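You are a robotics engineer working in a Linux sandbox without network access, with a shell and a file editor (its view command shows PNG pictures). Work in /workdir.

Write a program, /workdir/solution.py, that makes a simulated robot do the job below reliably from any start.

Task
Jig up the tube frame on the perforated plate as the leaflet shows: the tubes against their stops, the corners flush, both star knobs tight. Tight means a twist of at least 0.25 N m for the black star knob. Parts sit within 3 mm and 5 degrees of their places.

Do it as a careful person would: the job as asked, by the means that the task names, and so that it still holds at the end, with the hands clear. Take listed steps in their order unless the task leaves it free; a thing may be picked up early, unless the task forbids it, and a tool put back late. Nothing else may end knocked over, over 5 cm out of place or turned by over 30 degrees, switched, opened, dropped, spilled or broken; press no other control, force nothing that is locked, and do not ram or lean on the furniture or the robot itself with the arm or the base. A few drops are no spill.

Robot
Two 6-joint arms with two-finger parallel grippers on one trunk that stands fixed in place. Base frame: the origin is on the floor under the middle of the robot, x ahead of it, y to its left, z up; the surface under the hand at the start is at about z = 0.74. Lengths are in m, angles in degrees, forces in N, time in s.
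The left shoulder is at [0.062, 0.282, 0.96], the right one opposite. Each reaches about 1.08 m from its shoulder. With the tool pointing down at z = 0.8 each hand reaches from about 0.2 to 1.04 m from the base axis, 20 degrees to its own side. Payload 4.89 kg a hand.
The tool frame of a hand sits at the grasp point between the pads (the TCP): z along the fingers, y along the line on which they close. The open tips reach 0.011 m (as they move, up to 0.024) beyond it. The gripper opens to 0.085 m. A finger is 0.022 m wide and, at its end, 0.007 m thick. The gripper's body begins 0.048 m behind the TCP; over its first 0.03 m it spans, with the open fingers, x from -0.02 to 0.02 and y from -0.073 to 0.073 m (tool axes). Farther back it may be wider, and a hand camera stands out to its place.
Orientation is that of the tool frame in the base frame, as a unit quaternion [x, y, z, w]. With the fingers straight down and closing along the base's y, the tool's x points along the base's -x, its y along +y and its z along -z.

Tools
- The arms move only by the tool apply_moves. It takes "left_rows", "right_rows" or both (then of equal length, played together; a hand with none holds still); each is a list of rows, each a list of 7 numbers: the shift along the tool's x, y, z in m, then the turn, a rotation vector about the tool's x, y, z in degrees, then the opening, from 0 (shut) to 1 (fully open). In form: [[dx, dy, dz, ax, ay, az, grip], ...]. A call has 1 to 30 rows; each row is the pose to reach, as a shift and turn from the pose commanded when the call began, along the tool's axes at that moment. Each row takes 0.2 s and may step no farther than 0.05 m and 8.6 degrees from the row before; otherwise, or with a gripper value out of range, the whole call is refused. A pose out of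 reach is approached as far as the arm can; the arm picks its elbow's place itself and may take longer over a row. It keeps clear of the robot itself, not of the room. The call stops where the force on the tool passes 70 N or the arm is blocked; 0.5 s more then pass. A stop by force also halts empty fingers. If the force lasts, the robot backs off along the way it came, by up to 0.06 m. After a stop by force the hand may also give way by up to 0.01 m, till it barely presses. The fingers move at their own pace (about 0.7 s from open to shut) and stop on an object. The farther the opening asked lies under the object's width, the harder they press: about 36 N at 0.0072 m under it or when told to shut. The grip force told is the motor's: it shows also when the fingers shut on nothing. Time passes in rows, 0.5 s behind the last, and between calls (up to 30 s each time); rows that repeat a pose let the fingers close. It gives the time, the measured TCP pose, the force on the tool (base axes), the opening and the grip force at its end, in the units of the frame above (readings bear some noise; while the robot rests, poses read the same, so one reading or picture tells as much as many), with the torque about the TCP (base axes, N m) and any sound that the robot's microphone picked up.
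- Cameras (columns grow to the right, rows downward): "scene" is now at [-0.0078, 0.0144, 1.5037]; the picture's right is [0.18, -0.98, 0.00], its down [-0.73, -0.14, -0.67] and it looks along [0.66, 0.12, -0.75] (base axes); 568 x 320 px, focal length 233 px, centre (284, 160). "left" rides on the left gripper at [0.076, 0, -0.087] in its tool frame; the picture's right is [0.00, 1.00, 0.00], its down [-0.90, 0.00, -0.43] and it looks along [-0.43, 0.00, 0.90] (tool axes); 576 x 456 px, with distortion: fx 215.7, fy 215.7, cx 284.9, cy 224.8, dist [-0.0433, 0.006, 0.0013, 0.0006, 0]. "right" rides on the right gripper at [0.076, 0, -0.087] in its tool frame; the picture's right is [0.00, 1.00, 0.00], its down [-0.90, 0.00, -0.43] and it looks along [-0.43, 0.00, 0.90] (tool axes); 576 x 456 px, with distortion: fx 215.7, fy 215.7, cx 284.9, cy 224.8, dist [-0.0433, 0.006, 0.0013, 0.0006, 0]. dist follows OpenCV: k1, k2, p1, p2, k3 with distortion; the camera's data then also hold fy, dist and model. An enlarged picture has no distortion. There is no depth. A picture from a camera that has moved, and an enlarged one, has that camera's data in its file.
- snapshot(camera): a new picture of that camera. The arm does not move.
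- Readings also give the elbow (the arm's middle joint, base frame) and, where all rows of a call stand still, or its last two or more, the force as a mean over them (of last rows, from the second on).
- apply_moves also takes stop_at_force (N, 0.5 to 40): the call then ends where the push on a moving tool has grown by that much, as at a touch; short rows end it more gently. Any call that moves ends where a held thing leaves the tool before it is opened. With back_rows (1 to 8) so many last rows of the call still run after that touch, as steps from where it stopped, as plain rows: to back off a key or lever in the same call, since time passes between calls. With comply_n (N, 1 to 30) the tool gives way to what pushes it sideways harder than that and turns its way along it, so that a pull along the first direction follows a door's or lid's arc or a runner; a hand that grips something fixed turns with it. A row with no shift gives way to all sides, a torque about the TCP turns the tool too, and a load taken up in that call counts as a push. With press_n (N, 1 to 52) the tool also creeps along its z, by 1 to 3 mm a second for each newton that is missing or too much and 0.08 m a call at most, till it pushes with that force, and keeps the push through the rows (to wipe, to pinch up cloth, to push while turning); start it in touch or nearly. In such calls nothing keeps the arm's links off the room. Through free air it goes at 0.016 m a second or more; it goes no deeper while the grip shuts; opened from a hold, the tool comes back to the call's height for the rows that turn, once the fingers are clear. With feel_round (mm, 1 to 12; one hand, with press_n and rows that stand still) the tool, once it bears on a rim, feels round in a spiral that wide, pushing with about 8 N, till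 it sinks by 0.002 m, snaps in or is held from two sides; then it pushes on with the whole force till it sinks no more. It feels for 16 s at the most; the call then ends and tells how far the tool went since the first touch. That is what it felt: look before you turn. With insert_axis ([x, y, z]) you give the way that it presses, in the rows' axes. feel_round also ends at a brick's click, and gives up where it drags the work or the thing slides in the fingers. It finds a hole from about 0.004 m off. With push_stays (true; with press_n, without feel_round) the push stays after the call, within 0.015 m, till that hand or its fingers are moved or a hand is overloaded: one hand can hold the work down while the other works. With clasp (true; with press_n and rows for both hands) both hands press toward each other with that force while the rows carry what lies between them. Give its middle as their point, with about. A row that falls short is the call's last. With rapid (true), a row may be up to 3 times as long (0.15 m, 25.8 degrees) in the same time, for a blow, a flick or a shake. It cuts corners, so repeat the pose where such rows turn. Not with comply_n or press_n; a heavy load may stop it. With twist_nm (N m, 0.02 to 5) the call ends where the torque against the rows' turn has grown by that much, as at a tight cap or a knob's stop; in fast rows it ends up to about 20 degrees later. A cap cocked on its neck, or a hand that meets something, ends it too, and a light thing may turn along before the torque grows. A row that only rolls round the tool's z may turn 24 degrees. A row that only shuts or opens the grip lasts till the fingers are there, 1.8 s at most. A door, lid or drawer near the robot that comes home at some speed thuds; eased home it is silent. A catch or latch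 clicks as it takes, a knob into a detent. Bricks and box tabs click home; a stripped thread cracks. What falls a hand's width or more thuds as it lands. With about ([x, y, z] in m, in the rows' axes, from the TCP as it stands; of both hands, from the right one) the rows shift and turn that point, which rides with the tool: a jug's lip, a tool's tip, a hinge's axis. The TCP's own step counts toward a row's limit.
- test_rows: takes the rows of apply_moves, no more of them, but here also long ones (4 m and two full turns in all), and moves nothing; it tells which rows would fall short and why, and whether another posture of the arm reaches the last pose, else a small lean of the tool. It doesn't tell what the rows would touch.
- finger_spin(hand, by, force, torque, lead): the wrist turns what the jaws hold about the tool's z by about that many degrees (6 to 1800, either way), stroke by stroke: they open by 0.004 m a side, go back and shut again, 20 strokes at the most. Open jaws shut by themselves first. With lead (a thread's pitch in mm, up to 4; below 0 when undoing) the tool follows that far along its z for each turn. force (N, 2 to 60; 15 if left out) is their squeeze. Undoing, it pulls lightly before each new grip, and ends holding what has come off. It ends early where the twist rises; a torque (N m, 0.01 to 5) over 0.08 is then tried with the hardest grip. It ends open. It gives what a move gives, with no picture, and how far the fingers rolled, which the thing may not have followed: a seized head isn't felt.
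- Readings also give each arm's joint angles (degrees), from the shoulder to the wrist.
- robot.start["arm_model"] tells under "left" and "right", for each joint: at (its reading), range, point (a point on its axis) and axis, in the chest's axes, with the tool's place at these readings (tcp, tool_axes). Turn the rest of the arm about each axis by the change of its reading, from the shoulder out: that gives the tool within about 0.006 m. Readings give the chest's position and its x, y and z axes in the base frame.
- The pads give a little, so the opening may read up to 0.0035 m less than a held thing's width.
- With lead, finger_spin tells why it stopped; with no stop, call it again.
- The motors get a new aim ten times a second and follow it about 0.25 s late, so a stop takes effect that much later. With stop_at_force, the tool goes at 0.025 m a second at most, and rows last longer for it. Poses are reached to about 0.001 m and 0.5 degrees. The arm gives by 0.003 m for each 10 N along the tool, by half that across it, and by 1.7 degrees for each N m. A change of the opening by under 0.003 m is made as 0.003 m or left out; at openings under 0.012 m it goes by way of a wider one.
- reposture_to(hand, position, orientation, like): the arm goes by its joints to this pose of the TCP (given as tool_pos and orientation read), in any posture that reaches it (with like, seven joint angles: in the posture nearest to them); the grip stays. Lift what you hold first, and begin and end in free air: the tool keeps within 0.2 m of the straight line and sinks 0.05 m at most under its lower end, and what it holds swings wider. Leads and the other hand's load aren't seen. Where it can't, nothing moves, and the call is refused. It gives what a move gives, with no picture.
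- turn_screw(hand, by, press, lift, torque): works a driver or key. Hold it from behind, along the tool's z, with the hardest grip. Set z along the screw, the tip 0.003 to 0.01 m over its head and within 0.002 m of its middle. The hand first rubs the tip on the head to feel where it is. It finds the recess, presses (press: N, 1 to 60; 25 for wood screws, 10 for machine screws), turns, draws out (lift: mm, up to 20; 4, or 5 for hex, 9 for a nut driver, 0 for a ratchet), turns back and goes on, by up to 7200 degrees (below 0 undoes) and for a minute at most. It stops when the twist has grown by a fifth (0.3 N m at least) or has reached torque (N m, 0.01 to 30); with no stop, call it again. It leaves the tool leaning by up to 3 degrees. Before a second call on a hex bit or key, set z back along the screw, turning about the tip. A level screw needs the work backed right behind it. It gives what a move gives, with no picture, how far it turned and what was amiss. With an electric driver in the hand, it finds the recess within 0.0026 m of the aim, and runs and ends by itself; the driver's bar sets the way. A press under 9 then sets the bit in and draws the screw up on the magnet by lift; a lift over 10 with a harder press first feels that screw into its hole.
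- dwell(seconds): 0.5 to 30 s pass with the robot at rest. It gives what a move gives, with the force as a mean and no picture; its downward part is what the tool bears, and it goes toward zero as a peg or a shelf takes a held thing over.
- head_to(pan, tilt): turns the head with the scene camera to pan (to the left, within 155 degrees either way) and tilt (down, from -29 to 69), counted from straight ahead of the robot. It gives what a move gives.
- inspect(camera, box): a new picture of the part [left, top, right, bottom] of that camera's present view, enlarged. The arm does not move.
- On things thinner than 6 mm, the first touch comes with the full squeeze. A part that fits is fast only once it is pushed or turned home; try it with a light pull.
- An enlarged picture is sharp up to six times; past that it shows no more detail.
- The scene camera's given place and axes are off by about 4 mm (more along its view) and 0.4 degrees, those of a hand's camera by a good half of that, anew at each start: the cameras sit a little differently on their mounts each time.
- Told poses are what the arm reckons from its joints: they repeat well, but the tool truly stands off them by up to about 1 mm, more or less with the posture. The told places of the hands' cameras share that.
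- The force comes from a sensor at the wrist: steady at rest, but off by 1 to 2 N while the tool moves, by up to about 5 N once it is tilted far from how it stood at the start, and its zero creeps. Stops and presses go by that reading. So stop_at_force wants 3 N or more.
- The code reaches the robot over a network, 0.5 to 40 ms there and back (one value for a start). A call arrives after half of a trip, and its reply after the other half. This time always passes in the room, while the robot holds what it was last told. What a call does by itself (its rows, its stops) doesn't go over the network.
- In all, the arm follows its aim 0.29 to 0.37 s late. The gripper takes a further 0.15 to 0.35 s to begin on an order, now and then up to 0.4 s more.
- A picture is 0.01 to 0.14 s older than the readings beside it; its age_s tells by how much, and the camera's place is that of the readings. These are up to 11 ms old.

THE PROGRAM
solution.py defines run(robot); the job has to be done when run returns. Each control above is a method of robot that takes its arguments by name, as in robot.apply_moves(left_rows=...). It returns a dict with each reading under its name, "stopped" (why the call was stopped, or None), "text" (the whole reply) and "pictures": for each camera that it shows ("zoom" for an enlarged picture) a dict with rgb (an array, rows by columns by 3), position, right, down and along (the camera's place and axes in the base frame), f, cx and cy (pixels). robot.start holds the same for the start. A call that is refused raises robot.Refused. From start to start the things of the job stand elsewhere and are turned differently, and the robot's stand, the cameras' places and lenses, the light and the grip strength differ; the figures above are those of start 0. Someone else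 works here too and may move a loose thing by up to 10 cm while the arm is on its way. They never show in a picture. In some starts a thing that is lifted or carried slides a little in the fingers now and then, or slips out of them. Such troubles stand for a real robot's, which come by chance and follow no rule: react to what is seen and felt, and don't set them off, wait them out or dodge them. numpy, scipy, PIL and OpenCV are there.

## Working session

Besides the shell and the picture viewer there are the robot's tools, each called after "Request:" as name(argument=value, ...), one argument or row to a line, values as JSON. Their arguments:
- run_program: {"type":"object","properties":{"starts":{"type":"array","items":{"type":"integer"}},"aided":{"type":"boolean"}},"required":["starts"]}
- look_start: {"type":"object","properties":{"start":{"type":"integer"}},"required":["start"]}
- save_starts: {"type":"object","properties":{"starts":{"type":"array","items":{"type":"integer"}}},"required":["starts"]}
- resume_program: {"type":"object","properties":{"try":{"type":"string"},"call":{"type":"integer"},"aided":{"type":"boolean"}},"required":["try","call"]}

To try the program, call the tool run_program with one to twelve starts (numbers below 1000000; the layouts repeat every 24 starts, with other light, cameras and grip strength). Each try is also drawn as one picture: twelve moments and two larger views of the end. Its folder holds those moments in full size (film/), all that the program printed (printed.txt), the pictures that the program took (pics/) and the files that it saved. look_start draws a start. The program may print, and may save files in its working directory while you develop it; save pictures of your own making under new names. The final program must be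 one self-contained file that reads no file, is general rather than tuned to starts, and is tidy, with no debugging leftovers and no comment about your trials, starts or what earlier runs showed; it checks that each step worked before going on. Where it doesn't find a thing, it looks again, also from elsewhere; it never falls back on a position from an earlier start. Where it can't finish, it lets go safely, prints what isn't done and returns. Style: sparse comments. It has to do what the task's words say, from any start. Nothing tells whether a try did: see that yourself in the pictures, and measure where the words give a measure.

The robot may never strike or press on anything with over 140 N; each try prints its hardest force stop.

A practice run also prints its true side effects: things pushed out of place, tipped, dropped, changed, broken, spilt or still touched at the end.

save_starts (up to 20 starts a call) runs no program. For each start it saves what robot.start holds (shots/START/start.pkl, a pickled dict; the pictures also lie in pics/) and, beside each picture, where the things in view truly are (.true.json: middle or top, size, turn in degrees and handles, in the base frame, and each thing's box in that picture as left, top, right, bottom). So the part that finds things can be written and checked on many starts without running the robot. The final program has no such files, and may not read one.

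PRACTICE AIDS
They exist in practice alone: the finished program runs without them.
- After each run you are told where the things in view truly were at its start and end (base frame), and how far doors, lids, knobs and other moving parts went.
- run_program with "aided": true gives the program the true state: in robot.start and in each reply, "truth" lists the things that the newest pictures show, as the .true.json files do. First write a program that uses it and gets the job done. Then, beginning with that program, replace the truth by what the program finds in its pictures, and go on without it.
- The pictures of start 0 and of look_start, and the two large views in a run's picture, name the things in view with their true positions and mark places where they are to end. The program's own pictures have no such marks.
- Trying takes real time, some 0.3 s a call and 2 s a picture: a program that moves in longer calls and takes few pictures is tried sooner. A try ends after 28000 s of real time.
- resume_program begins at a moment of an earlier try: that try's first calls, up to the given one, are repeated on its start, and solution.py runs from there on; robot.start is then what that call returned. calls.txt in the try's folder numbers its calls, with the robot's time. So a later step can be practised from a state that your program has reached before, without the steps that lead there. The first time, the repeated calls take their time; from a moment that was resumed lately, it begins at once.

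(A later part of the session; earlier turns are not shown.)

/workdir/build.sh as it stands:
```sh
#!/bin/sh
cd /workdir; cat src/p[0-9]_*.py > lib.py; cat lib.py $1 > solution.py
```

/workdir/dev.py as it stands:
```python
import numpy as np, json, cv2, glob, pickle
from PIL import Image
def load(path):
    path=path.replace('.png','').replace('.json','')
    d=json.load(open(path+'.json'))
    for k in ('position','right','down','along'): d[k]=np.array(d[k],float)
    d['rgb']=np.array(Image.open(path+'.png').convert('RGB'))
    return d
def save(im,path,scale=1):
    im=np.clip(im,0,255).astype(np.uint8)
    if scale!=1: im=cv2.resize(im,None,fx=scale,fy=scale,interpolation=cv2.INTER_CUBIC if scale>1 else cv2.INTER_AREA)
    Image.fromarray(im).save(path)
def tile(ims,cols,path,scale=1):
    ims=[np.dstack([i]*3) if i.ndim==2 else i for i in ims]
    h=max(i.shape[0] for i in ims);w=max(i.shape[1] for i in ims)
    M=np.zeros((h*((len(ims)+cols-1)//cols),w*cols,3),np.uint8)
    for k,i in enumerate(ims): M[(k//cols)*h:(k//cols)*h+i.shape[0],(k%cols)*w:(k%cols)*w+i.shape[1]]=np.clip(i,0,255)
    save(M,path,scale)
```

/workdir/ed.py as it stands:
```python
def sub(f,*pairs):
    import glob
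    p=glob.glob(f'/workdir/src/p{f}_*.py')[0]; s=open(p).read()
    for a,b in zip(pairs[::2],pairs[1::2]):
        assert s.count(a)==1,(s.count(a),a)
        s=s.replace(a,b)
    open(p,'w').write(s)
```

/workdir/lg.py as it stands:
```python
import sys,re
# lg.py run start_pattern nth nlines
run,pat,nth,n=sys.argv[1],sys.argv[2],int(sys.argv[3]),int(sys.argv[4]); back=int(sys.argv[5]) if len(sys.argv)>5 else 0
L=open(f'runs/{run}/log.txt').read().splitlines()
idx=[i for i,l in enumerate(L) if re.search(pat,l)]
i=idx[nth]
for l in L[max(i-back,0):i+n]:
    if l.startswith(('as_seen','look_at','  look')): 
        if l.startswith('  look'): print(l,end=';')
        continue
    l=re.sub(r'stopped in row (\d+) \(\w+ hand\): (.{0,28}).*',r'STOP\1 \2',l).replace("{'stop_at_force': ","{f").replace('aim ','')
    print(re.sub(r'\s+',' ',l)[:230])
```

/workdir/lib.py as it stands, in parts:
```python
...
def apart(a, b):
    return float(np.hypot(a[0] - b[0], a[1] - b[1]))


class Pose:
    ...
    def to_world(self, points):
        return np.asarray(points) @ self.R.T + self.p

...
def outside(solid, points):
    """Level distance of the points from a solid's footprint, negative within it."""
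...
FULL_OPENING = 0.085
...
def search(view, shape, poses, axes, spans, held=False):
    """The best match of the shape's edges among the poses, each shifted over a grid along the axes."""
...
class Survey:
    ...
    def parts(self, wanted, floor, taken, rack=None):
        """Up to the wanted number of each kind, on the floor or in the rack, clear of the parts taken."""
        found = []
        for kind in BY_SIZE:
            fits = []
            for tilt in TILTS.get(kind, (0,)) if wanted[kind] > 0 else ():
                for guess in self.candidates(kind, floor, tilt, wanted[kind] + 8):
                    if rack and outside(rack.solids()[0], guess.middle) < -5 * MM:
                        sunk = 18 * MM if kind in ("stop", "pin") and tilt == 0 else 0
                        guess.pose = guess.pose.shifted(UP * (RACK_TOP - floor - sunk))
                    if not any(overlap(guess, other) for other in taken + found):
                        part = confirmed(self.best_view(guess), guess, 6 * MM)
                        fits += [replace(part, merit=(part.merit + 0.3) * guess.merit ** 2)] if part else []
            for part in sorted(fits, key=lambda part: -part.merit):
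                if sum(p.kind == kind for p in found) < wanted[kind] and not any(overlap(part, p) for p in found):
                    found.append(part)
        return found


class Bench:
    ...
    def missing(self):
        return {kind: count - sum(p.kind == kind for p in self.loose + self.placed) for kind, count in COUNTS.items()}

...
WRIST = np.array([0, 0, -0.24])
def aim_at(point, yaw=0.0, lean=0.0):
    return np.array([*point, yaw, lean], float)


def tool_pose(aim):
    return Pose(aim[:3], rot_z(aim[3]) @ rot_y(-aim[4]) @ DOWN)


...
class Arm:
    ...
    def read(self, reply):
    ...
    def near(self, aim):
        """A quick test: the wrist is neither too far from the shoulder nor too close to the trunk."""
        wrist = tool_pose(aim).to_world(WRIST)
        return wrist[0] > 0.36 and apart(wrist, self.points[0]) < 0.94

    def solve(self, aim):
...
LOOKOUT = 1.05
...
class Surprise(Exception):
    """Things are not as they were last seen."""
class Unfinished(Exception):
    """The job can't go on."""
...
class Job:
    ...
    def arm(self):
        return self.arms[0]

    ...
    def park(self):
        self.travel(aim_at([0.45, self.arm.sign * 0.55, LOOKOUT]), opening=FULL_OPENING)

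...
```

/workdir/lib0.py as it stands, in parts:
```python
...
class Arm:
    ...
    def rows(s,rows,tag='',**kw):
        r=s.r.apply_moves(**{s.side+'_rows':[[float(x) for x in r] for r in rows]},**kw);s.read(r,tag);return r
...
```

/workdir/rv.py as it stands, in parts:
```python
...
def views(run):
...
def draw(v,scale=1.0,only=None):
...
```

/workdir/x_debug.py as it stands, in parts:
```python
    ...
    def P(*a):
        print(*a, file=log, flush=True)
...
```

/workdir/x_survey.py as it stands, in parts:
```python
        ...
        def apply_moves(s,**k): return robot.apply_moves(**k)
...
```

```bash
cd /workdir && cat > kn.py <<'EOF'
import sys,re
for run in sys.argv[1:]:
    L=open(f'runs/{run}/log.txt').read().splitlines(); prev=None; out=None
    for l in L:
        if l.startswith('tighten'):
            if out: print(out)
            out=run[4:]+': '; total=0
        m=re.search(r"aim \[.*?\] \[ *(\S+) +\S+ *\] w(\S+) F\[(.*?)\] T\[(.*?)\]",l)
        if m:
            yaw=float(m[1]); T=float(m[4].split()[2])
            if 'twist_nm' in l and out:
                total+=prev[0]-yaw
                if 'stopped' in l or '0.15' not in l.split('aim')[0]: out+=f"[{total:.0f} +{prev[0]-yaw:.1f} T{prev[1]:+.2f}>{T:+.2f} w{m[2]}{'' if 'stopped' in l else ' NOSTOP'}] "
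            prev=(yaw,T)
    if out: print(out)
EOF
python kn.py 020_start{0,1,4,7}; python lg.py 020_start7 "^install knob" 1 90 | grep -v "^ t.* r n\|   <" | cut -c1-190
```

```text
start0: [2173 +71.2 T+0.01>-0.17 w43.5] [2186 +13.4 T+0.04>-0.16 w43.5] [2189 +2.5 T+0.14>-0.36 w43.5] 
start0: [2169 +68.5 T+0.02>-0.16 w43.5] [2182 +12.6 T+0.01>-0.25 w43.2] [2184 +2.7 T-0.11>-0.32 w43.5] 
start1: [2174 +75.2 T-0.02>-0.13 w43.6] [2188 +14.1 T+0.00>-0.34 w43.6] [2195 +6.8 T+0.14>-0.39 w43.6] 
start1: [2171 +71.1 T+0.00>-0.17 w43.6] [2183 +11.7 T-0.01>-0.21 w43.6] [2185 +1.8 T-0.08>-0.34 w43.6] 
start4: [2169 +69.8 T-0.01>-0.15 w44.1] [2182 +12.3 T-0.03>-0.26 w43.7] [2183 +1.7 T+0.00>-0.31 w43.7] 
start4: [2171 +71.0 T-0.04>-0.17 w43.7] [2182 +10.9 T-0.03>-0.17 w43.7] [2199 +16.8 T-0.05>-0.24 w43.3] 
start7: [2170 +69.0 T+0.01>-0.22 w43.2] [2181 +10.4 T+0.01>-0.27 w43.6] [2198 +17.0 T+0.04>-0.42 w43.2] 
install knob <[ 0. -0.1 0.055] [0. 0. 0.]>
take [left <knob [0.7549 0.2388 0.753 ] yaw-151.7 t180 m0.33> pick[ 0.7713 0.2513 0.7643 37.3266 -50. ] place[ 0.7434 0.3 0.7827 0. 40. ] open0.054 c0.1]
 t648.8 l n2 [0.6448 0.1005 0.8879] [142.4 -0.1] w56.4 F[ 0.3 0.7 -1.3] T[-0.11 0.06 -0.03] 
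 t652.7 l n16 [0.7717 0.2507 0.8882] [ 37.2 -49.6] w53.1 F[-0.8 -0.5 -1.7] T[-0.06 0.01 -0.07] 
 t654.5 l n5 [0.7711 0.2516 0.824 ] [ 37.2 -50.3] w53.1 F[-0.7 0.2 -1.5] T[-0.13 0.02 0.01] 
  look #71; confirmed <knob [0.7533 0.2403 0.753 ] yaw-152.4 t180 m0.34> d [-1.64 1.48 0. ]
 -> look_at [0. 0. 0.]
 t656.3 l n4 [0.7699 0.2526 0.7877] [ 37.1 -49.7] w53.1 F[-0.5 -0.5 -1.5] T[-0.06 0.02 -0.06] 
 t658.6 l n8 {f6} [0.7696 0.2534 0.7641] [ 37.7 -50.1] w53.1 F[-0.4 0. -1. ] T[-0.07 0. -0.03] 
 t660.6 l n1 [0.7697 0.2535 0.7643] [ 37.6 -50.1] w43.6 F[-0.9 0. -1. ] T[-0.09 -0.02 0. ] 
 -> take [left <knob [0.7533 0.2403 0.753 ] yaw-152.4 t180 m0.33> pick[ 0.7697 0.2528 0.7643 37.3266 -50. ] place[ 0.7434 0.3 0.7827 0. 40. ] open0.054 c0.1]
set_down [ 0.7434 0.3 0.7827 0. 40. ] <knob [0.7548 0.3 0.762 ] yaw0.0 t90 m0.00>
 t661.9 l n3 [0.7701 0.2527 0.8035] [ 37.7 -50.1] w43.6 F[-0.6 -0.1 -3.1] T[-0.17 0.12 -0.05] 
 t665.4 l n14 [0.7428 0.3003 0.8033] [ 0. 40.] w43.6 F[0.9 0.8 0. ] T[-0.14 0.15 -0.05] 
 t666.8 l n3 [0.7437 0.2997 0.7951] [-0. 40.] w43.6 F[1. 1.6 0.2] T[-0.23 0.18 -0.12] 
  look #72; held knob d [ 6.39 0.2 -5.36] turn [-1.2 0. -1.4]
 t669.4 l n10 {f5} [0.7521 0.3002 0.7821] [-0. 40.] w43.6 F[1.3 1.2 2. ] T[-0.2 0.15 -0.09] STOP9 the force on the tool change
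 t670.7 l n1 [0.752 0.3002 0.7821] [-0. 40.] w53.5 F[0.5 1.1 0.9] T[-0.17 0.15 -0.08] 
take [left <knob [0.7548 0.3 0.762 ] yaw0.0 t90 m0.00> pick[0.7608 0.3 0.7746 0. 0. ] place[ 0.759 0.3042 0.7746 45. -0. ] open0.054 c0.1]
 t672.6 l n2 [0.7521 0.3 0.8188] [-0. 40.] w53.5 F[ 0.8 1.1 -0.6] T[-0.17 0.04 -0.09] 
 t674.9 l n8 [0.7609 0.3001 0.8343] [-0.1 -0.1] w53.5 F[ 0.2 0.3 -0.7] T[-0.04 0.02 -0.02] 
  look #73; confirmed None d None
 ! look_at Surprise('the knob is no longer there')
 ! take Surprise('the knob is no longer there')
empty_hand
survey
 t676.3 l n3 [0.7605 0.3004 0.8867] [-0.1 0. ] w53.5 F[ 0. 0.3 -1.5] T[-0.05 0.01 -0.02] 
 t679.2 l n11 [0.6445 0.0196 1.0486] [-0.1 -0. ] w85.1 F[ 1. 1. -0.6] T[-0.14 0.15 -0.01] 
  look #74; t681.6 l n8 [0.6446 0.24 1.0495] [-0.1 -0.1] w85.1 F[ 0.4 0.2 -0.6] T[-0.03 0.05 -0.02] 
  look #75; t684.0 l n8 [0.8646 0.261 1.0501] [-0.1 -0.1] w85.1 F[ 0. 0.5 -0.1] T[-0.09 0. 0. ] 
  look #76; t686.5 l n8 [0.8639 0.48 1.0517] [ 0.3 -0.1] w85.1 F[ 0.8 0.1 -0.7] T[-0.01 0.11 0. ] 
  look #77; t688.9 l n8 [0.6445 0.4796 1.0488] [-0.1 0.3] w85.1 F[0.5 0.8 0.2] T[-0.1 0.09 0. ] 
  look #78; t691.4 l n8 [0.4503 0.5498 1.05 ] [-0.1 0.2] w85.1 F[ 0.5 -0.2 -0.4] T[ 0.03 0.07 -0.02] 
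  look #79; t698.3 r n9 [ 0.6455 -0.2408 1.0505] [0.2 0.1] w85.1 F[-0.1 0.6 0. ] T[-0.1 0. 0. ] 
  look #80; t700.7 r n8 [ 0.8643 -0.2601 1.0493] [ 0.2 -0.1] w85.1 F[-1. 0.1 0.1] T[-0.03 -0.14 0. ] 
  look #81; t703.1 r n8 [ 0.8643 -0.4799 1.0507] [-0.1 0. ] w85.1 F[-0.7 0.7 -0.2] T[-0.12 -0.1 0.01] 
  look #82; t705.6 r n8 [ 0.6448 -0.4795 1.0503] [-0.1 0. ] w85.1 F[-0.3 0.3 -0.4] T[-0.06 -0.03 -0.01] 
  look #83; missing {'stop': 0, 'pin': 0, 'long tube': 0, 'short tube': 0, 'cross plate': 0, 'bar': 0, 'ring': 0, 'knob': 0} plate <[ 0.6448 -0. 0.782 ] [ 0. 0. -0.2]>
 <knob [0.7628 0.3017 0.762 ] yaw-179.4 t90 m0.29>
take [right <knob [0.7628 0.3017 0.762 ] yaw-179.4 t90 m0.29> pick[ 0.7479 0.3015 0.7709 180.6069 -45. ] place[ 0.6465 0.3966 0.7679 22.3266 45. ] open0.054 c2.9]
  look #84; confirmed <knob [0.7621 0.3011 0.762 ] yaw-179.9 t90 m0.43> d [-0.73 -0.6 0. ]
 -> look_at [0. 0. 0.]
 ! take Surprise('something is in the way of the knob')
empty_hand
survey
 ! survey Surprise('out of reach')
empty_hand
survey
 ! survey Surprise('out of reach')
empty_hand
survey
 ! survey Surprise('out of reach')
 ! install Unfinished('a knob could not be put in place')
empty_hand
```

```bash
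cd /workdir && python - <<'EOF'
from rv import *
V=views('020_start7')
ims=[draw(V[i]) for i in (4,71,72,73,84,75)]
tile(ims,3,'v/a.png',0.8)
EOF
python lg.py 020_start7 "look #84" 0 14 3 | cut -c1-200; grep -n "knob" runs/020_start7/log.txt | head -4
```

```text
 t717.2 r n3 [0.7477 0.3008 0.8791] [180.4 -44.8] w54.5 F[-2.2 -2.9 0.6] T[ 0.29 -0.13 0.31] 
 t718.9 r n5 [0.7481 0.3014 0.8307] [181. -45.2] w54.5 F[-1.7 -2.8 0.8] T[ 0.3 -0.06 0.3 ] 
  look #84; confirmed <knob [0.7621 0.3011 0.762 ] yaw-179.9 t90 m0.43> d [-0.73 -0.6 0. ]
 -> look_at [0. 0. 0.]
 t720.4 r n3 [0.7473 0.3011 0.8174] [179.9 -45.2] w54.5 F[-1.7 -2.3 1.1] T[ 0.22 -0.02 0.24] 
 t723.9 r n14 {f6} [0.7474 0.3032 0.7801] [179.9 -45.2] w54.5 F[-2.3 -2.9 1.1] T[ 0.3 -0.08 0.3 ] 
 ! take Surprise('something is in the way of the knob')
empty_hand
survey
 t725.4 r n3 [0.7472 0.3018 0.8457] [179.8 -44.7] w54.5 F[-2. -2.6 -0.1] T[ 0.27 -0.16 0.27] 
 ! survey Surprise('out of reach')
empty_hand
survey
 t726.8 r n22 [0.7533 0.2668 0.8676] [160.4 -39.8] w85.1 F[-2.2 -2.6 0.7] T[ 0.29 -0.13 0.33] 
 ! survey Surprise('out of reach')
36:   missing {'stop': 0, 'pin': 0, 'long tube': 0, 'short tube': 0, 'cross plate': 0, 'bar': 0, 'ring': 0, 'knob': 0} plate <[ 0.6448 -0.      0.782 ] [ 0.   0.  -0.2]>
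44:    <knob [0.7175 0.3454 0.753 ] yaw10.8 t0 m0.42>
45:    <knob [0.7549 0.2388 0.753 ] yaw-151.7 t180 m0.33>
639:install knob <[0.    0.1   0.055] [0. 0. 0.]>
```

View /workdir/v/a.png

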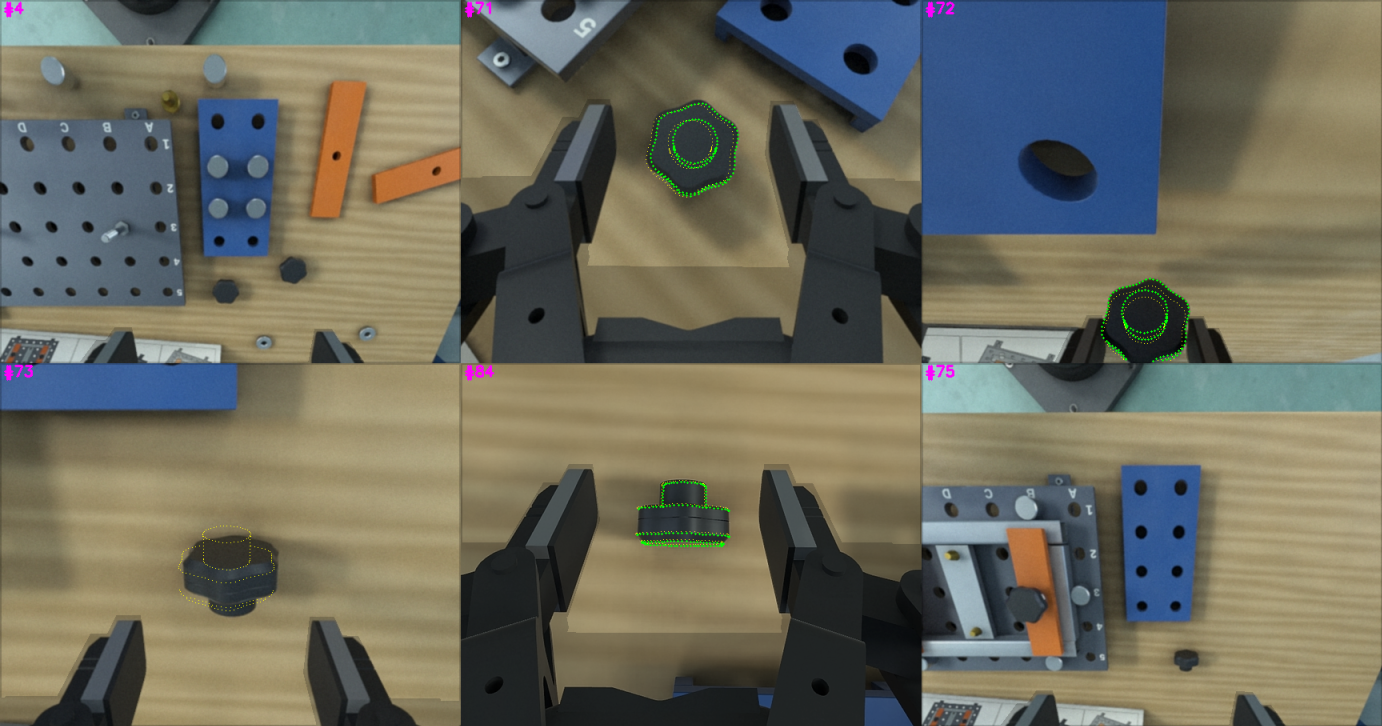

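```bash
cd /workdir && grep -n "missing" runs/020_start5/log.txt | cut -c1-150; grep -n "<stop" runs/020_start5/log.txt | tail -3; grep -n "confirmed None" -B2 runs/020_start5/log.txt | head; python lg.py 020_start0 "held thing left" 0 6 12; python lg.py 020_start0 "was missed" 0 3 14;  python lg.py 020_start4 "held thing left" 0 6 14
```

```text
36:   missing {'stop': 0, 'pin': 0, 'long tube': 0, 'short tube': 0, 'cross plate': 0, 'bar': 0, 'ring': 0, 'knob': 0} plate <[0.7956 0.0997 0.782 ] [
221:   missing {'stop': 0, 'pin': 0, 'long tube': 0, 'short tube': 0, 'cross plate': 0, 'bar': 0, 'ring': 0, 'knob': 0} plate <[0.7956 0.0997 0.782 ] 
294:   missing {'stop': 0, 'pin': 0, 'long tube': 0, 'short tube': 0, 'cross plate': 0, 'bar': 0, 'ring': 0, 'knob': 0} plate <[0.7956 0.0997 0.782 ] 
332:   missing {'stop': 0, 'pin': 0, 'long tube': 0, 'short tube': 0, 'cross plate': 0, 'bar': 0, 'ring': 0, 'knob': 0} plate <[0.7956 0.0997 0.782 ] 
370:   missing {'stop': 0, 'pin': 0, 'long tube': 0, 'short tube': 0, 'cross plate': 0, 'bar': 0, 'ring': 0, 'knob': 0} plate <[0.7956 0.0997 0.782 ] 
408:   missing {'stop': 0, 'pin': 0, 'long tube': 0, 'short tube': 0, 'cross plate': 0, 'bar': 0, 'ring': 0, 'knob': 0} plate <[0.7956 0.0997 0.782 ] 
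346:    <stop [0.8695 0.3043 0.7525] yaw-105.1 t90 m0.32>
384:    <stop [0.8692 0.3043 0.7525] yaw-103.8 t90 m0.32>
422:    <stop [0.8692 0.3042 0.7525] yaw-104.8 t90 m0.31>
192-look_at <stop [0.893  0.3912 0.76  ] yaw0.0 t0 m0.53>
193-  look #28
194:   confirmed None d None
install long tube <[-0.075 0. 0. ] [ 0. 0. 90.]>
take [left <long tube [ 0.6603 -0.195 0.7525] yaw0.5 t0 m0.85> pick[ 0.6283 -0.1953 0.7706 0.5035 0. ] place[ 0.6196 0.132 0.8126 -89.7609 0. ] open0.035 c1.7]
 t281.3 l n15 [ 0.6284 -0.1952 0.9081] [ 0.5 -0.2] w35.7 F[ 0.6 -0.5 0.6] T[ 0.1 0.09 -0.02] 
  look #43; confirmed <long tube [ 0.6596 -0.1944 0.7525] yaw0.4 t0 m0.97> d [-0.71 0.62 0. ]
 -> look_at [0. 0. 0.]
 t283.4 l n6 [ 0.6277 -0.1947 0.7994] [ 0.5 -0.1] w35.7 F[ 0.2 -0.2 0.9] T[0.03 0.02 0.01] 
 t286.1 l n10 {f6} [ 0.6272 -0.1947 0.7705] [ 0.5 -0.1] w35.7 F[0.4 0. 0.1] T[0.01 0.05 0.01] 
 t287.5 l n1 [ 0.6271 -0.1947 0.7704] [0.2 0.5] w24.9 F[-0.4 0.7 0.6] T[ 0.01 0.22 -0.04] 
 -> take [left <long tube [ 0.6596 -0.1944 0.7525] yaw0.4 t0 m0.85> pick[ 0.6276 -0.1946 0.7706 0.3838 0. ] place[ 0.6196 0.132 0.8126 -89.7609 0. ] open0.035 c1.7]
fit_in [ 0.6196 0.132 0.8126 -89.7609 0. ] <long tube [0.6197 0.1 0.7945] yaw90.2 t0 m0.00>
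 t288.9 l n4 [ 0.6279 -0.1952 0.8694] [0.3 0.3] w0.0 F[ 0.9 -0.8 0.6] T[0.11 0.1 0. ] STOP4 the held thing left the tool
 ! fit_in Surprise('STOP4 the held thing left the tool
empty_hand
 t290.3 l n4 [ 0.6279 -0.1953 0.8693] [0.3 0.2] w0.0 F[ 0.8 -0.7 0.6] T[ 0.11 0.1 -0.01] 
 t291.7 l n1 [ 0.6279 -0.1953 0.8693] [0.3 0.2] w34.8 F[ 0.6 -0.3 0.5] T[ 0.05 0.06 -0.01] 
survey
 <knob [0.862 0.3956 0.753 ] yaw36.6 t0 m0.46>
 <knob [0.7675 0.3142 0.753 ] yaw51.8 t0 m0.33>
 <ring [0.7792 0.4066 0.7445] yaw0.0 t0 m0.49>
 <ring [0.5345 0.6115 0.7445] yaw0.0 t0 m0.46>
take [right <long tube [ 0.6559 -0.2165 0.7525] yaw-4.3 t0 m0.79> pick[ 0.6239 -0.214 0.7706 -4.3155 0. ] place[ 0.6199 0.068 0.8126 90.2391 0. ] open0.035 c1.3]
 t331.9 r n8 [ 0.6231 -0.2141 0.9089] [-4.4 -0.1] w35.1 F[ 0. -0.5 0.1] T[0.05 0. 0.01] 
  look #54; confirmed <long tube [ 0.6548 -0.2162 0.7525] yaw-4.2 t0 m0.95> d [-1.03 0.26 0. ]
 -> look_at [0. 0. 0.]
 t334.0 r n6 [ 0.6232 -0.2133 0.7995] [-4.4 -0.1] w35.1 F[-0.6 0.1 0.7] T[-0.07 -0.09 0.01] 
 t336.6 r n10 {f6} [ 0.623 -0.2144 0.7708] [-3.8 -0.1] w35.1 F[-0.5 -0.3 0.8] T[ 0. -0.08 0.01] 
 t338.0 r n1 [ 0.6228 -0.2144 0.7708] [-3.8 0.3] w0.0 F[-0.1 -0.5 0.6] T[ 0.03 -0.03 0. ] 
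 t339.4 r n1 [ 0.6228 -0.2144 0.7708] [-3.8 0.3] w34.8 F[-0.4 -0.4 0.5] T[ 0.02 -0.07 0.01] 
 ! take Surprise('the long tube was missed')
empty_hand
survey
 t178.1 r n19 [ 0.4508 -0.5493 1.053 ] [ 0.1 -0.3] w85.1 F[ 0.4 -0.1 -0.7] T[ 0.02 0.08 -0.03] 
take [left <stop [0.3967 0.2102 0.7525] yaw-177.1 t90 m0.38> pick[ 0.3877 0.2097 0.7671 -177.0764 -0. ] place[ 0.4544 0.4991 0.7671 -0. 0. ] open0.035 c1.9]
 t183.2 l n22 [0.3905 0.2239 0.8366] [-169.6 -0. ] w35.3 F[-0.1 0.2 0.8] T[-0.02 -0.01 0. ] 
 t184.6 l n4 [0.3882 0.2096 0.8271] [-177. 0.1] w35.3 F[0.3 0. 0.4] T[0.02 0.05 0.01] 
  look #31; confirmed <stop [0.3963 0.2107 0.7525] yaw-178.0 t90 m0.61> d [-0.4 0.53 0. ]
 -> look_at [0. 0. 0.]
 t186.2 l n4 [0.3871 0.2106 0.7999] [-177.9 0. ] w35.3 F[ 0.2 -0.1 0.7] T[0.03 0.02 0.02] 
 t189.0 l n11 {f6} [0.3871 0.2105 0.7672] [-177.9 -0.1] w35.3 F[ 0.3 -0.2 0. ] T[0.04 0.05 0.02] 
 t190.2 l n1 [0.3871 0.2105 0.7672] [-177.9 -0.1] w24.3 F[ 0.6 -0.3 0.1] T[0.04 0.1 0.01] 
 -> take [left <stop [0.3963 0.2107 0.7525] yaw-178.0 t90 m0.38> pick[ 0.3873 0.2104 0.7671 -177.9635 -0. ] place[ 0.4544 0.4991 0.7671 -0. 0. ] open0.035 c1.5]
set_down [ 0.4544 0.4991 0.7671 -0. 0. ] <stop [0.4454 0.4991 0.7525] yaw0.0 t90 m0.00>
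 t191.3 l n2 [0.3872 0.2107 0.7945] [-177.9 -0.1] w24.3 F[-0.2 -0.3 -1.3] T[ 0.06 -0.02 -0.01] 
 t193.7 l n21 [0.4158 0.3335 0.7937] [-102.3 0.6] w0.0 F[-0.1 -0.7 -0.4] T[ 0.12 -0.04 0. ] STOP10 the held thing left the tool
 ! set_down Surprise('STOP10 the held thing left the tool
empty_hand
 t195.2 l n4 [0.4158 0.3334 0.7938] [-102.2 0.6] w0.0 F[-0.4 -0.3 0.1] T[ 0.06 -0.07 0. ] 
 t196.6 l n1 [0.4157 0.3334 0.7937] [-102.2 0.6] w35.0 F[-0.2 -0.6 0.2] T[ 0.1 -0.05 0. ] 
survey
```

```bash
cd /workdir && python - <<'EOF'
from rv import *
V=views('020_start5')
ims=[draw(V[i]) for i in (28,30,31)]
V=views('020_start4'); print([ (v.n,round(v.t)) for v in V if 190<v.t<215])
ims+=[draw(V[i]) for i in (33,)]
tile(ims,2,'v/a.png',1)
EOF
sed -n 222,236p runs/020_start5/log.txt;  python lg.py 020_start4 "^take.*t90" 1 70 | grep -v "^ t" | cut -c1-200
```

```text
[(32, 202), (33, 204), (34, 206), (35, 209), (36, 211)]
    <long tube [ 0.7531 -0.1019  0.7525] yaw-0.9 t0 m0.66>
    <long tube [ 0.8827 -0.1628  0.7525] yaw0.3 t0 m0.64>
    <cross plate [ 0.8321 -0.3967  0.745 ] yaw76.8 t0 m0.80>
    <bar [0.9241 0.5762 0.746 ] yaw76.0 t0 m0.73>
    <bar [0.7365 0.5099 0.746 ] yaw3.5 t0 m0.64>
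    <short tube [ 0.6888 -0.2845  0.7525] yaw-45.4 t0 m0.69>
    <short tube [ 0.8843 -0.2439  0.7525] yaw-33.8 t0 m0.67>
    <knob [0.9194 0.3022 0.753 ] yaw31.0 t0 m0.49>
    <knob [1.0192 0.4512 0.753 ] yaw20.6 t0 m0.45>
    <ring [0.8359 0.5869 0.7445] yaw0.0 t0 m0.46>
    <ring [0.7349 0.6031 0.7445] yaw0.0 t0 m0.37>
    <pin [0.6536 0.5969 0.764 ] yaw0.0 t0 m0.58>
    <pin [1.0219 0.3883 0.764 ] yaw0.0 t0 m0.33>
    <stop [0.6243 0.4681 0.76  ] yaw0.0 t0 m0.61>
    <stop [0.8695 0.3042 0.7525] yaw-105.0 t90 m0.33>
take [left <stop [0.4093 0.304 0.7525] yaw-112.7 t90 m0.35> pick[ 0.4058 0.2957 0.7671 -112.6863 0. ] place[ 0.4544 0.4991 0.7671 -0. 0. ] open0.035 c1.1]
  look #42; confirmed <stop [0.4095 0.3044 0.7525] yaw-114.1 t90 m0.57> d [0.21 0.3 0. ]
 -> look_at [0. 0. 0.]
 -> take [left <stop [0.4095 0.3044 0.7525] yaw-114.1 t90 m0.35> pick[ 0.4058 0.2961 0.7671 -114.0525 0. ] place[ 0.4544 0.4991 0.7671 -0. 0. ] open0.035 c0.7]
set_down [ 0.4544 0.4991 0.7671 -0. 0. ] <stop [0.4454 0.4991 0.7525] yaw0.0 t90 m0.00>
  look #43; held stop d [-0.63 0.12 0. ] turn [ 0. -0. -0.1]
take [left <stop [0.4454 0.4991 0.7525] yaw0.0 t90 m0.00> pick[ 0.4666 0.4991 0.7671 180. 40. ] place[ 0.4595 0.5228 0.7813 14.7368 -50. ] open0.035 c2.0]
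  look #44; confirmed <stop [0.4444 0.4982 0.7525] yaw-0.5 t90 m0.71> d [-0.95 -0.88 0. ]
 -> look_at [0. 0. 0.]
 -> take [left <stop [0.4444 0.4982 0.7525] yaw-0.5 t90 m0.00> pick[ 0.4657 0.498 0.7671 179.4647 40. ] place[ 0.4595 0.5228 0.7813 14.7368 -50. ] open0.035 c1.7]
set_down [ 0.4595 0.5228 0.7813 14.7368 -50. ] <stop [0.4454 0.5191 0.76 ] yaw0.0 t0 m0.00>
  look #45; held stop d [-0.22 -0.25 -0.26] turn [ 0. 0. -0.]
take [left <stop [0.4454 0.5191 0.76 ] yaw0.0 t0 m0.00> pick[ 0.4454 0.5191 0.7866 22.2368 0. ] place[ 0.6949 -0.1014 0.8106 -30.2632 0. ] open0.035 c0.1]
  look #46; confirmed <stop [0.445 0.5192 0.76 ] yaw0.0 t0 m0.65> d [-0.34 0.14 0. ]
 -> look_at [0. 0. 0.]
 -> take [left <stop [0.445 0.5192 0.76 ] yaw0.0 t0 m0.00> pick[ 0.445 0.5192 0.7866 22.2368 0. ] place[ 0.6949 -0.1014 0.8106 -30.2632 0. ] open0.035 c0.1]
fit_in [ 0.6949 -0.1014 0.8106 -30.2632 0. ] <stop [ 0.6949 -0.1014 0.784 ] yaw-0.3 t0 m0.00>
  look #47; held stop d [ 0.11 -0.4 -0. ] turn [-0. 0. -0.]
 -> as_seen <stop [ 0.6944 -0.1001 0.784 ] yaw0.1 t0 m0.00>
insert [ 0.6946 -0.1002 0.8104 -30.2632 0.472 ]
 -> insert True
check <stop [ 0.6949 -0.1014 0.784 ] yaw-0.3 t0 m0.00>
  look #48; -> as_seen <stop [ 0.6945 -0.1 0.784 ] yaw0.0 t0 m0.00>
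 confirmed <stop [ 0.6945 -0.1002 0.784 ] yaw0.0 t0 m0.70> d [ 0. -0.18 0. ]
 -> check True
```

View /workdir/v/a.png

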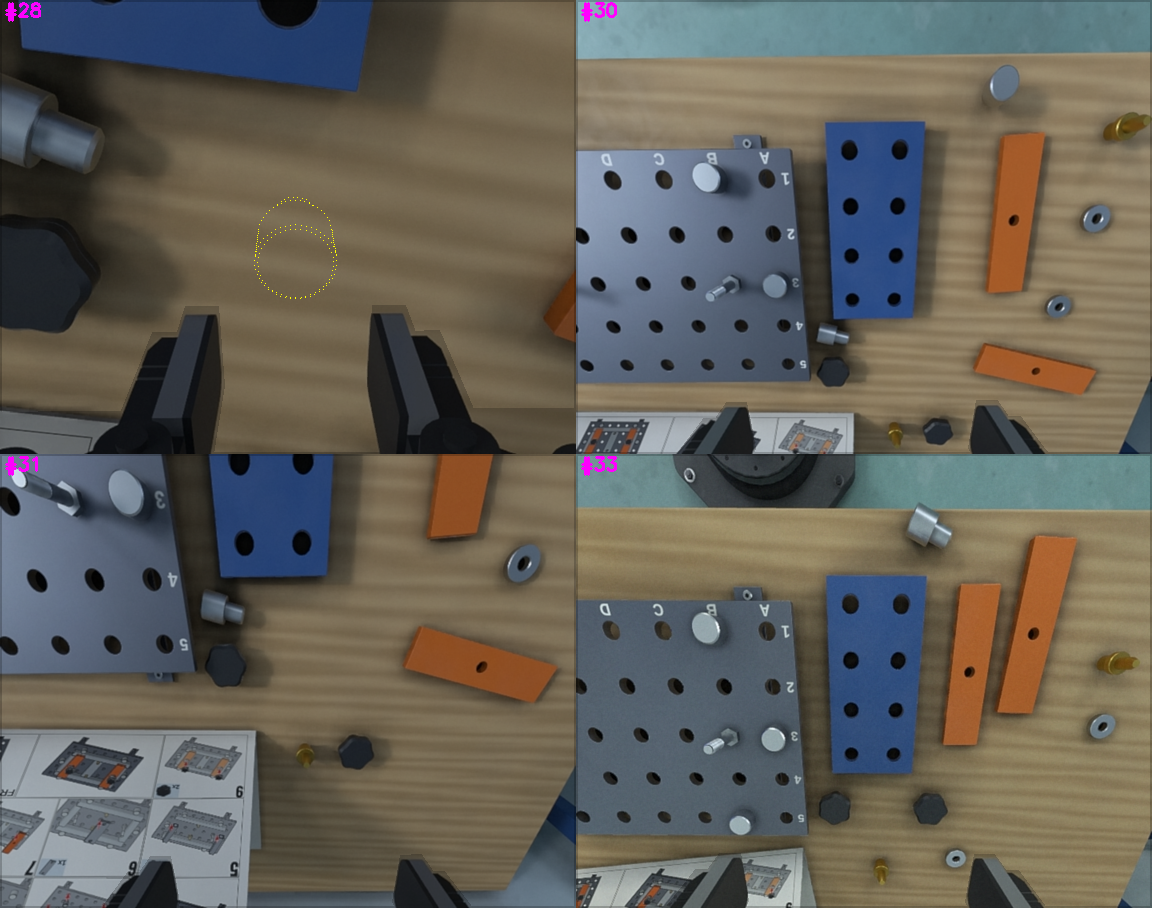

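```bash
cd /workdir
python - <<'EOF'
from ed import sub
sub(4,'''        """A quick test: the wrist is neither too far from the shoulder nor too close to the trunk."""
        wrist = tool_pose(aim).to_world(WRIST)
        return wrist[0] > 0.36 and apart(wrist, self.points[0]) < 0.94
''','''        """A quick test: the wrist is near enough to the shoulder, and clear of the trunk and the other arm."""
        wrist = tool_pose(aim).to_world(WRIST)
        return wrist[0] > 0.36 and self.sign * wrist[1] > -0.26 and apart(wrist, self.points[0]) < 0.94
''')
sub(6,'aim_at([0.45, self.arm.sign * 0.55, LOOKOUT])','aim_at([0.42, self.arm.sign * 0.62, LOOKOUT])')
sub(3,'''merit=(part.merit + 0.3) * guess.merit ** 2)]''','''merit=(part.merit + 0.3) * guess.merit ** 2 * (0.7 if tilt == 180 else 1))]''')
import pickle,glob
T={}
for f in glob.glob('shots/*/start.pkl'):
    d=pickle.load(open(f,'rb')); T[tuple(d['left_tool_pos'][:2])]=int(f.split('/')[1])
print(T)
open('x_drop.py','w').write(open('x_debug.py').read()+'''

# ======== development: let parts go on the way
STARTS=%r
FIRST={0:3,1:6,2:8,3:9,4:10,5:11,6:12,7:13,8:15,9:16,10:17,11:8}
_run2=run
def run(robot):
    s=STARTS.get(tuple(robot.start['left_tool_pos'][:2]),0); rng=np.random.default_rng(s+SEED)
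    S=dict(arm=None,done=set(),job=None); data=[]
    fit,play,look,survey,install=Job.fit_in,Arm.play,Arm.look,Job.survey,Job.install
    insp=robot.inspect; last={}
    def _fit(self,aim,goal):
        k=len(self.done); S['job']=self
        if k>=FIRST[s] and k not in S['done']:
            S['done'].add(k); S['arm']=self.arm; S['share']=rng.uniform(0,.9); S['goal']=aim
        try: return fit(self,aim,goal)
        finally: S['arm']=None
    def _play(self,rows,**o):
        if S['arm'] is self:
            job=S['job']; P=np.array([self.tool.to_world(np.array(r[:3])) for r in rows])
            moving=np.linalg.norm(np.diff(np.vstack([self.tool.p,P])[:,:2],axis=0),axis=1)>.004
            near=np.flatnonzero((outside(job.bench.slab,P)<.04)&moving)
            if len(near):
                k=near[int(S['share']*len(near))]; S['arm']=None
                g=min((self.opening+.012)/FULL_OPENING,1)
                R=[[float(v) for v in r]+[float(self.grip if i<k else g)] for i,r in enumerate(rows[:k+3])]
                self.grip=g
                self.read(robot.apply_moves(**{self.side+'_rows':R}))
                S['drop']=(job.load.kind,P[k]); job.load=None
                raise Surprise(f"DROPPED {S['drop'][0]} at {P[k].round(3)}")
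        return play(self,rows,**o)
    class Tap:
        def __getattr__(self,n): return getattr(robot,n)
        def inspect(self,**k):
            r=robot.inspect(**k); last.setdefault('truth',[]).extend(r.get('truth') or []); last['n']=last.get('n',0)+1; return r
    def _survey(self,*a,**k):
        last['truth']=[]; n0=last.get('n',0)
        survey(self,*a,**k); b=self.bench
        pk=lambda ps:[(p.kind,p.pose.p,p.pose.R) for p in ps]
        T={(t['name'],tuple(t['centre'])):t for t in last['truth']}
        data.append(dict(views=(last['n']-10,last['n']),truth=list(T.values()),drop=S.pop('drop',None),placed=pk(b.placed),loose=pk(b.loose),plate=(b.plate.p,b.plate.R),missing=b.missing()))
        _pickle.dump(data,open('drops.pkl','wb'))
        if STOP_IF_MISSING and any(b.missing().values()): raise Unfinished(f"missing {[k for k,v in b.missing().items() if v]}")
    Job.fit_in,Arm.play,Job.survey=_fit,_play,_survey
    _run2(Tap())
SEED=0; STOP_IF_MISSING=True
''' % T)
EOF
sh build.sh x_drop.py; python -c "import solution"
```

```text
{(0.5839, 0.1474): 3, (0.5678, 0.1765): 8, (0.595, 0.2545): 5, (0.5581, 0.2426): 9, (0.624, 0.2288): 2, (0.5318, 0.1767): 11, (0.6786, 0.3174): 6, (0.6317, 0.2357): 7, (0.6077, 0.294): 0, (0.5373, 0.1596): 10, (0.5631, 0.2182): 4, (0.6095, 0.0901): 1}
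```

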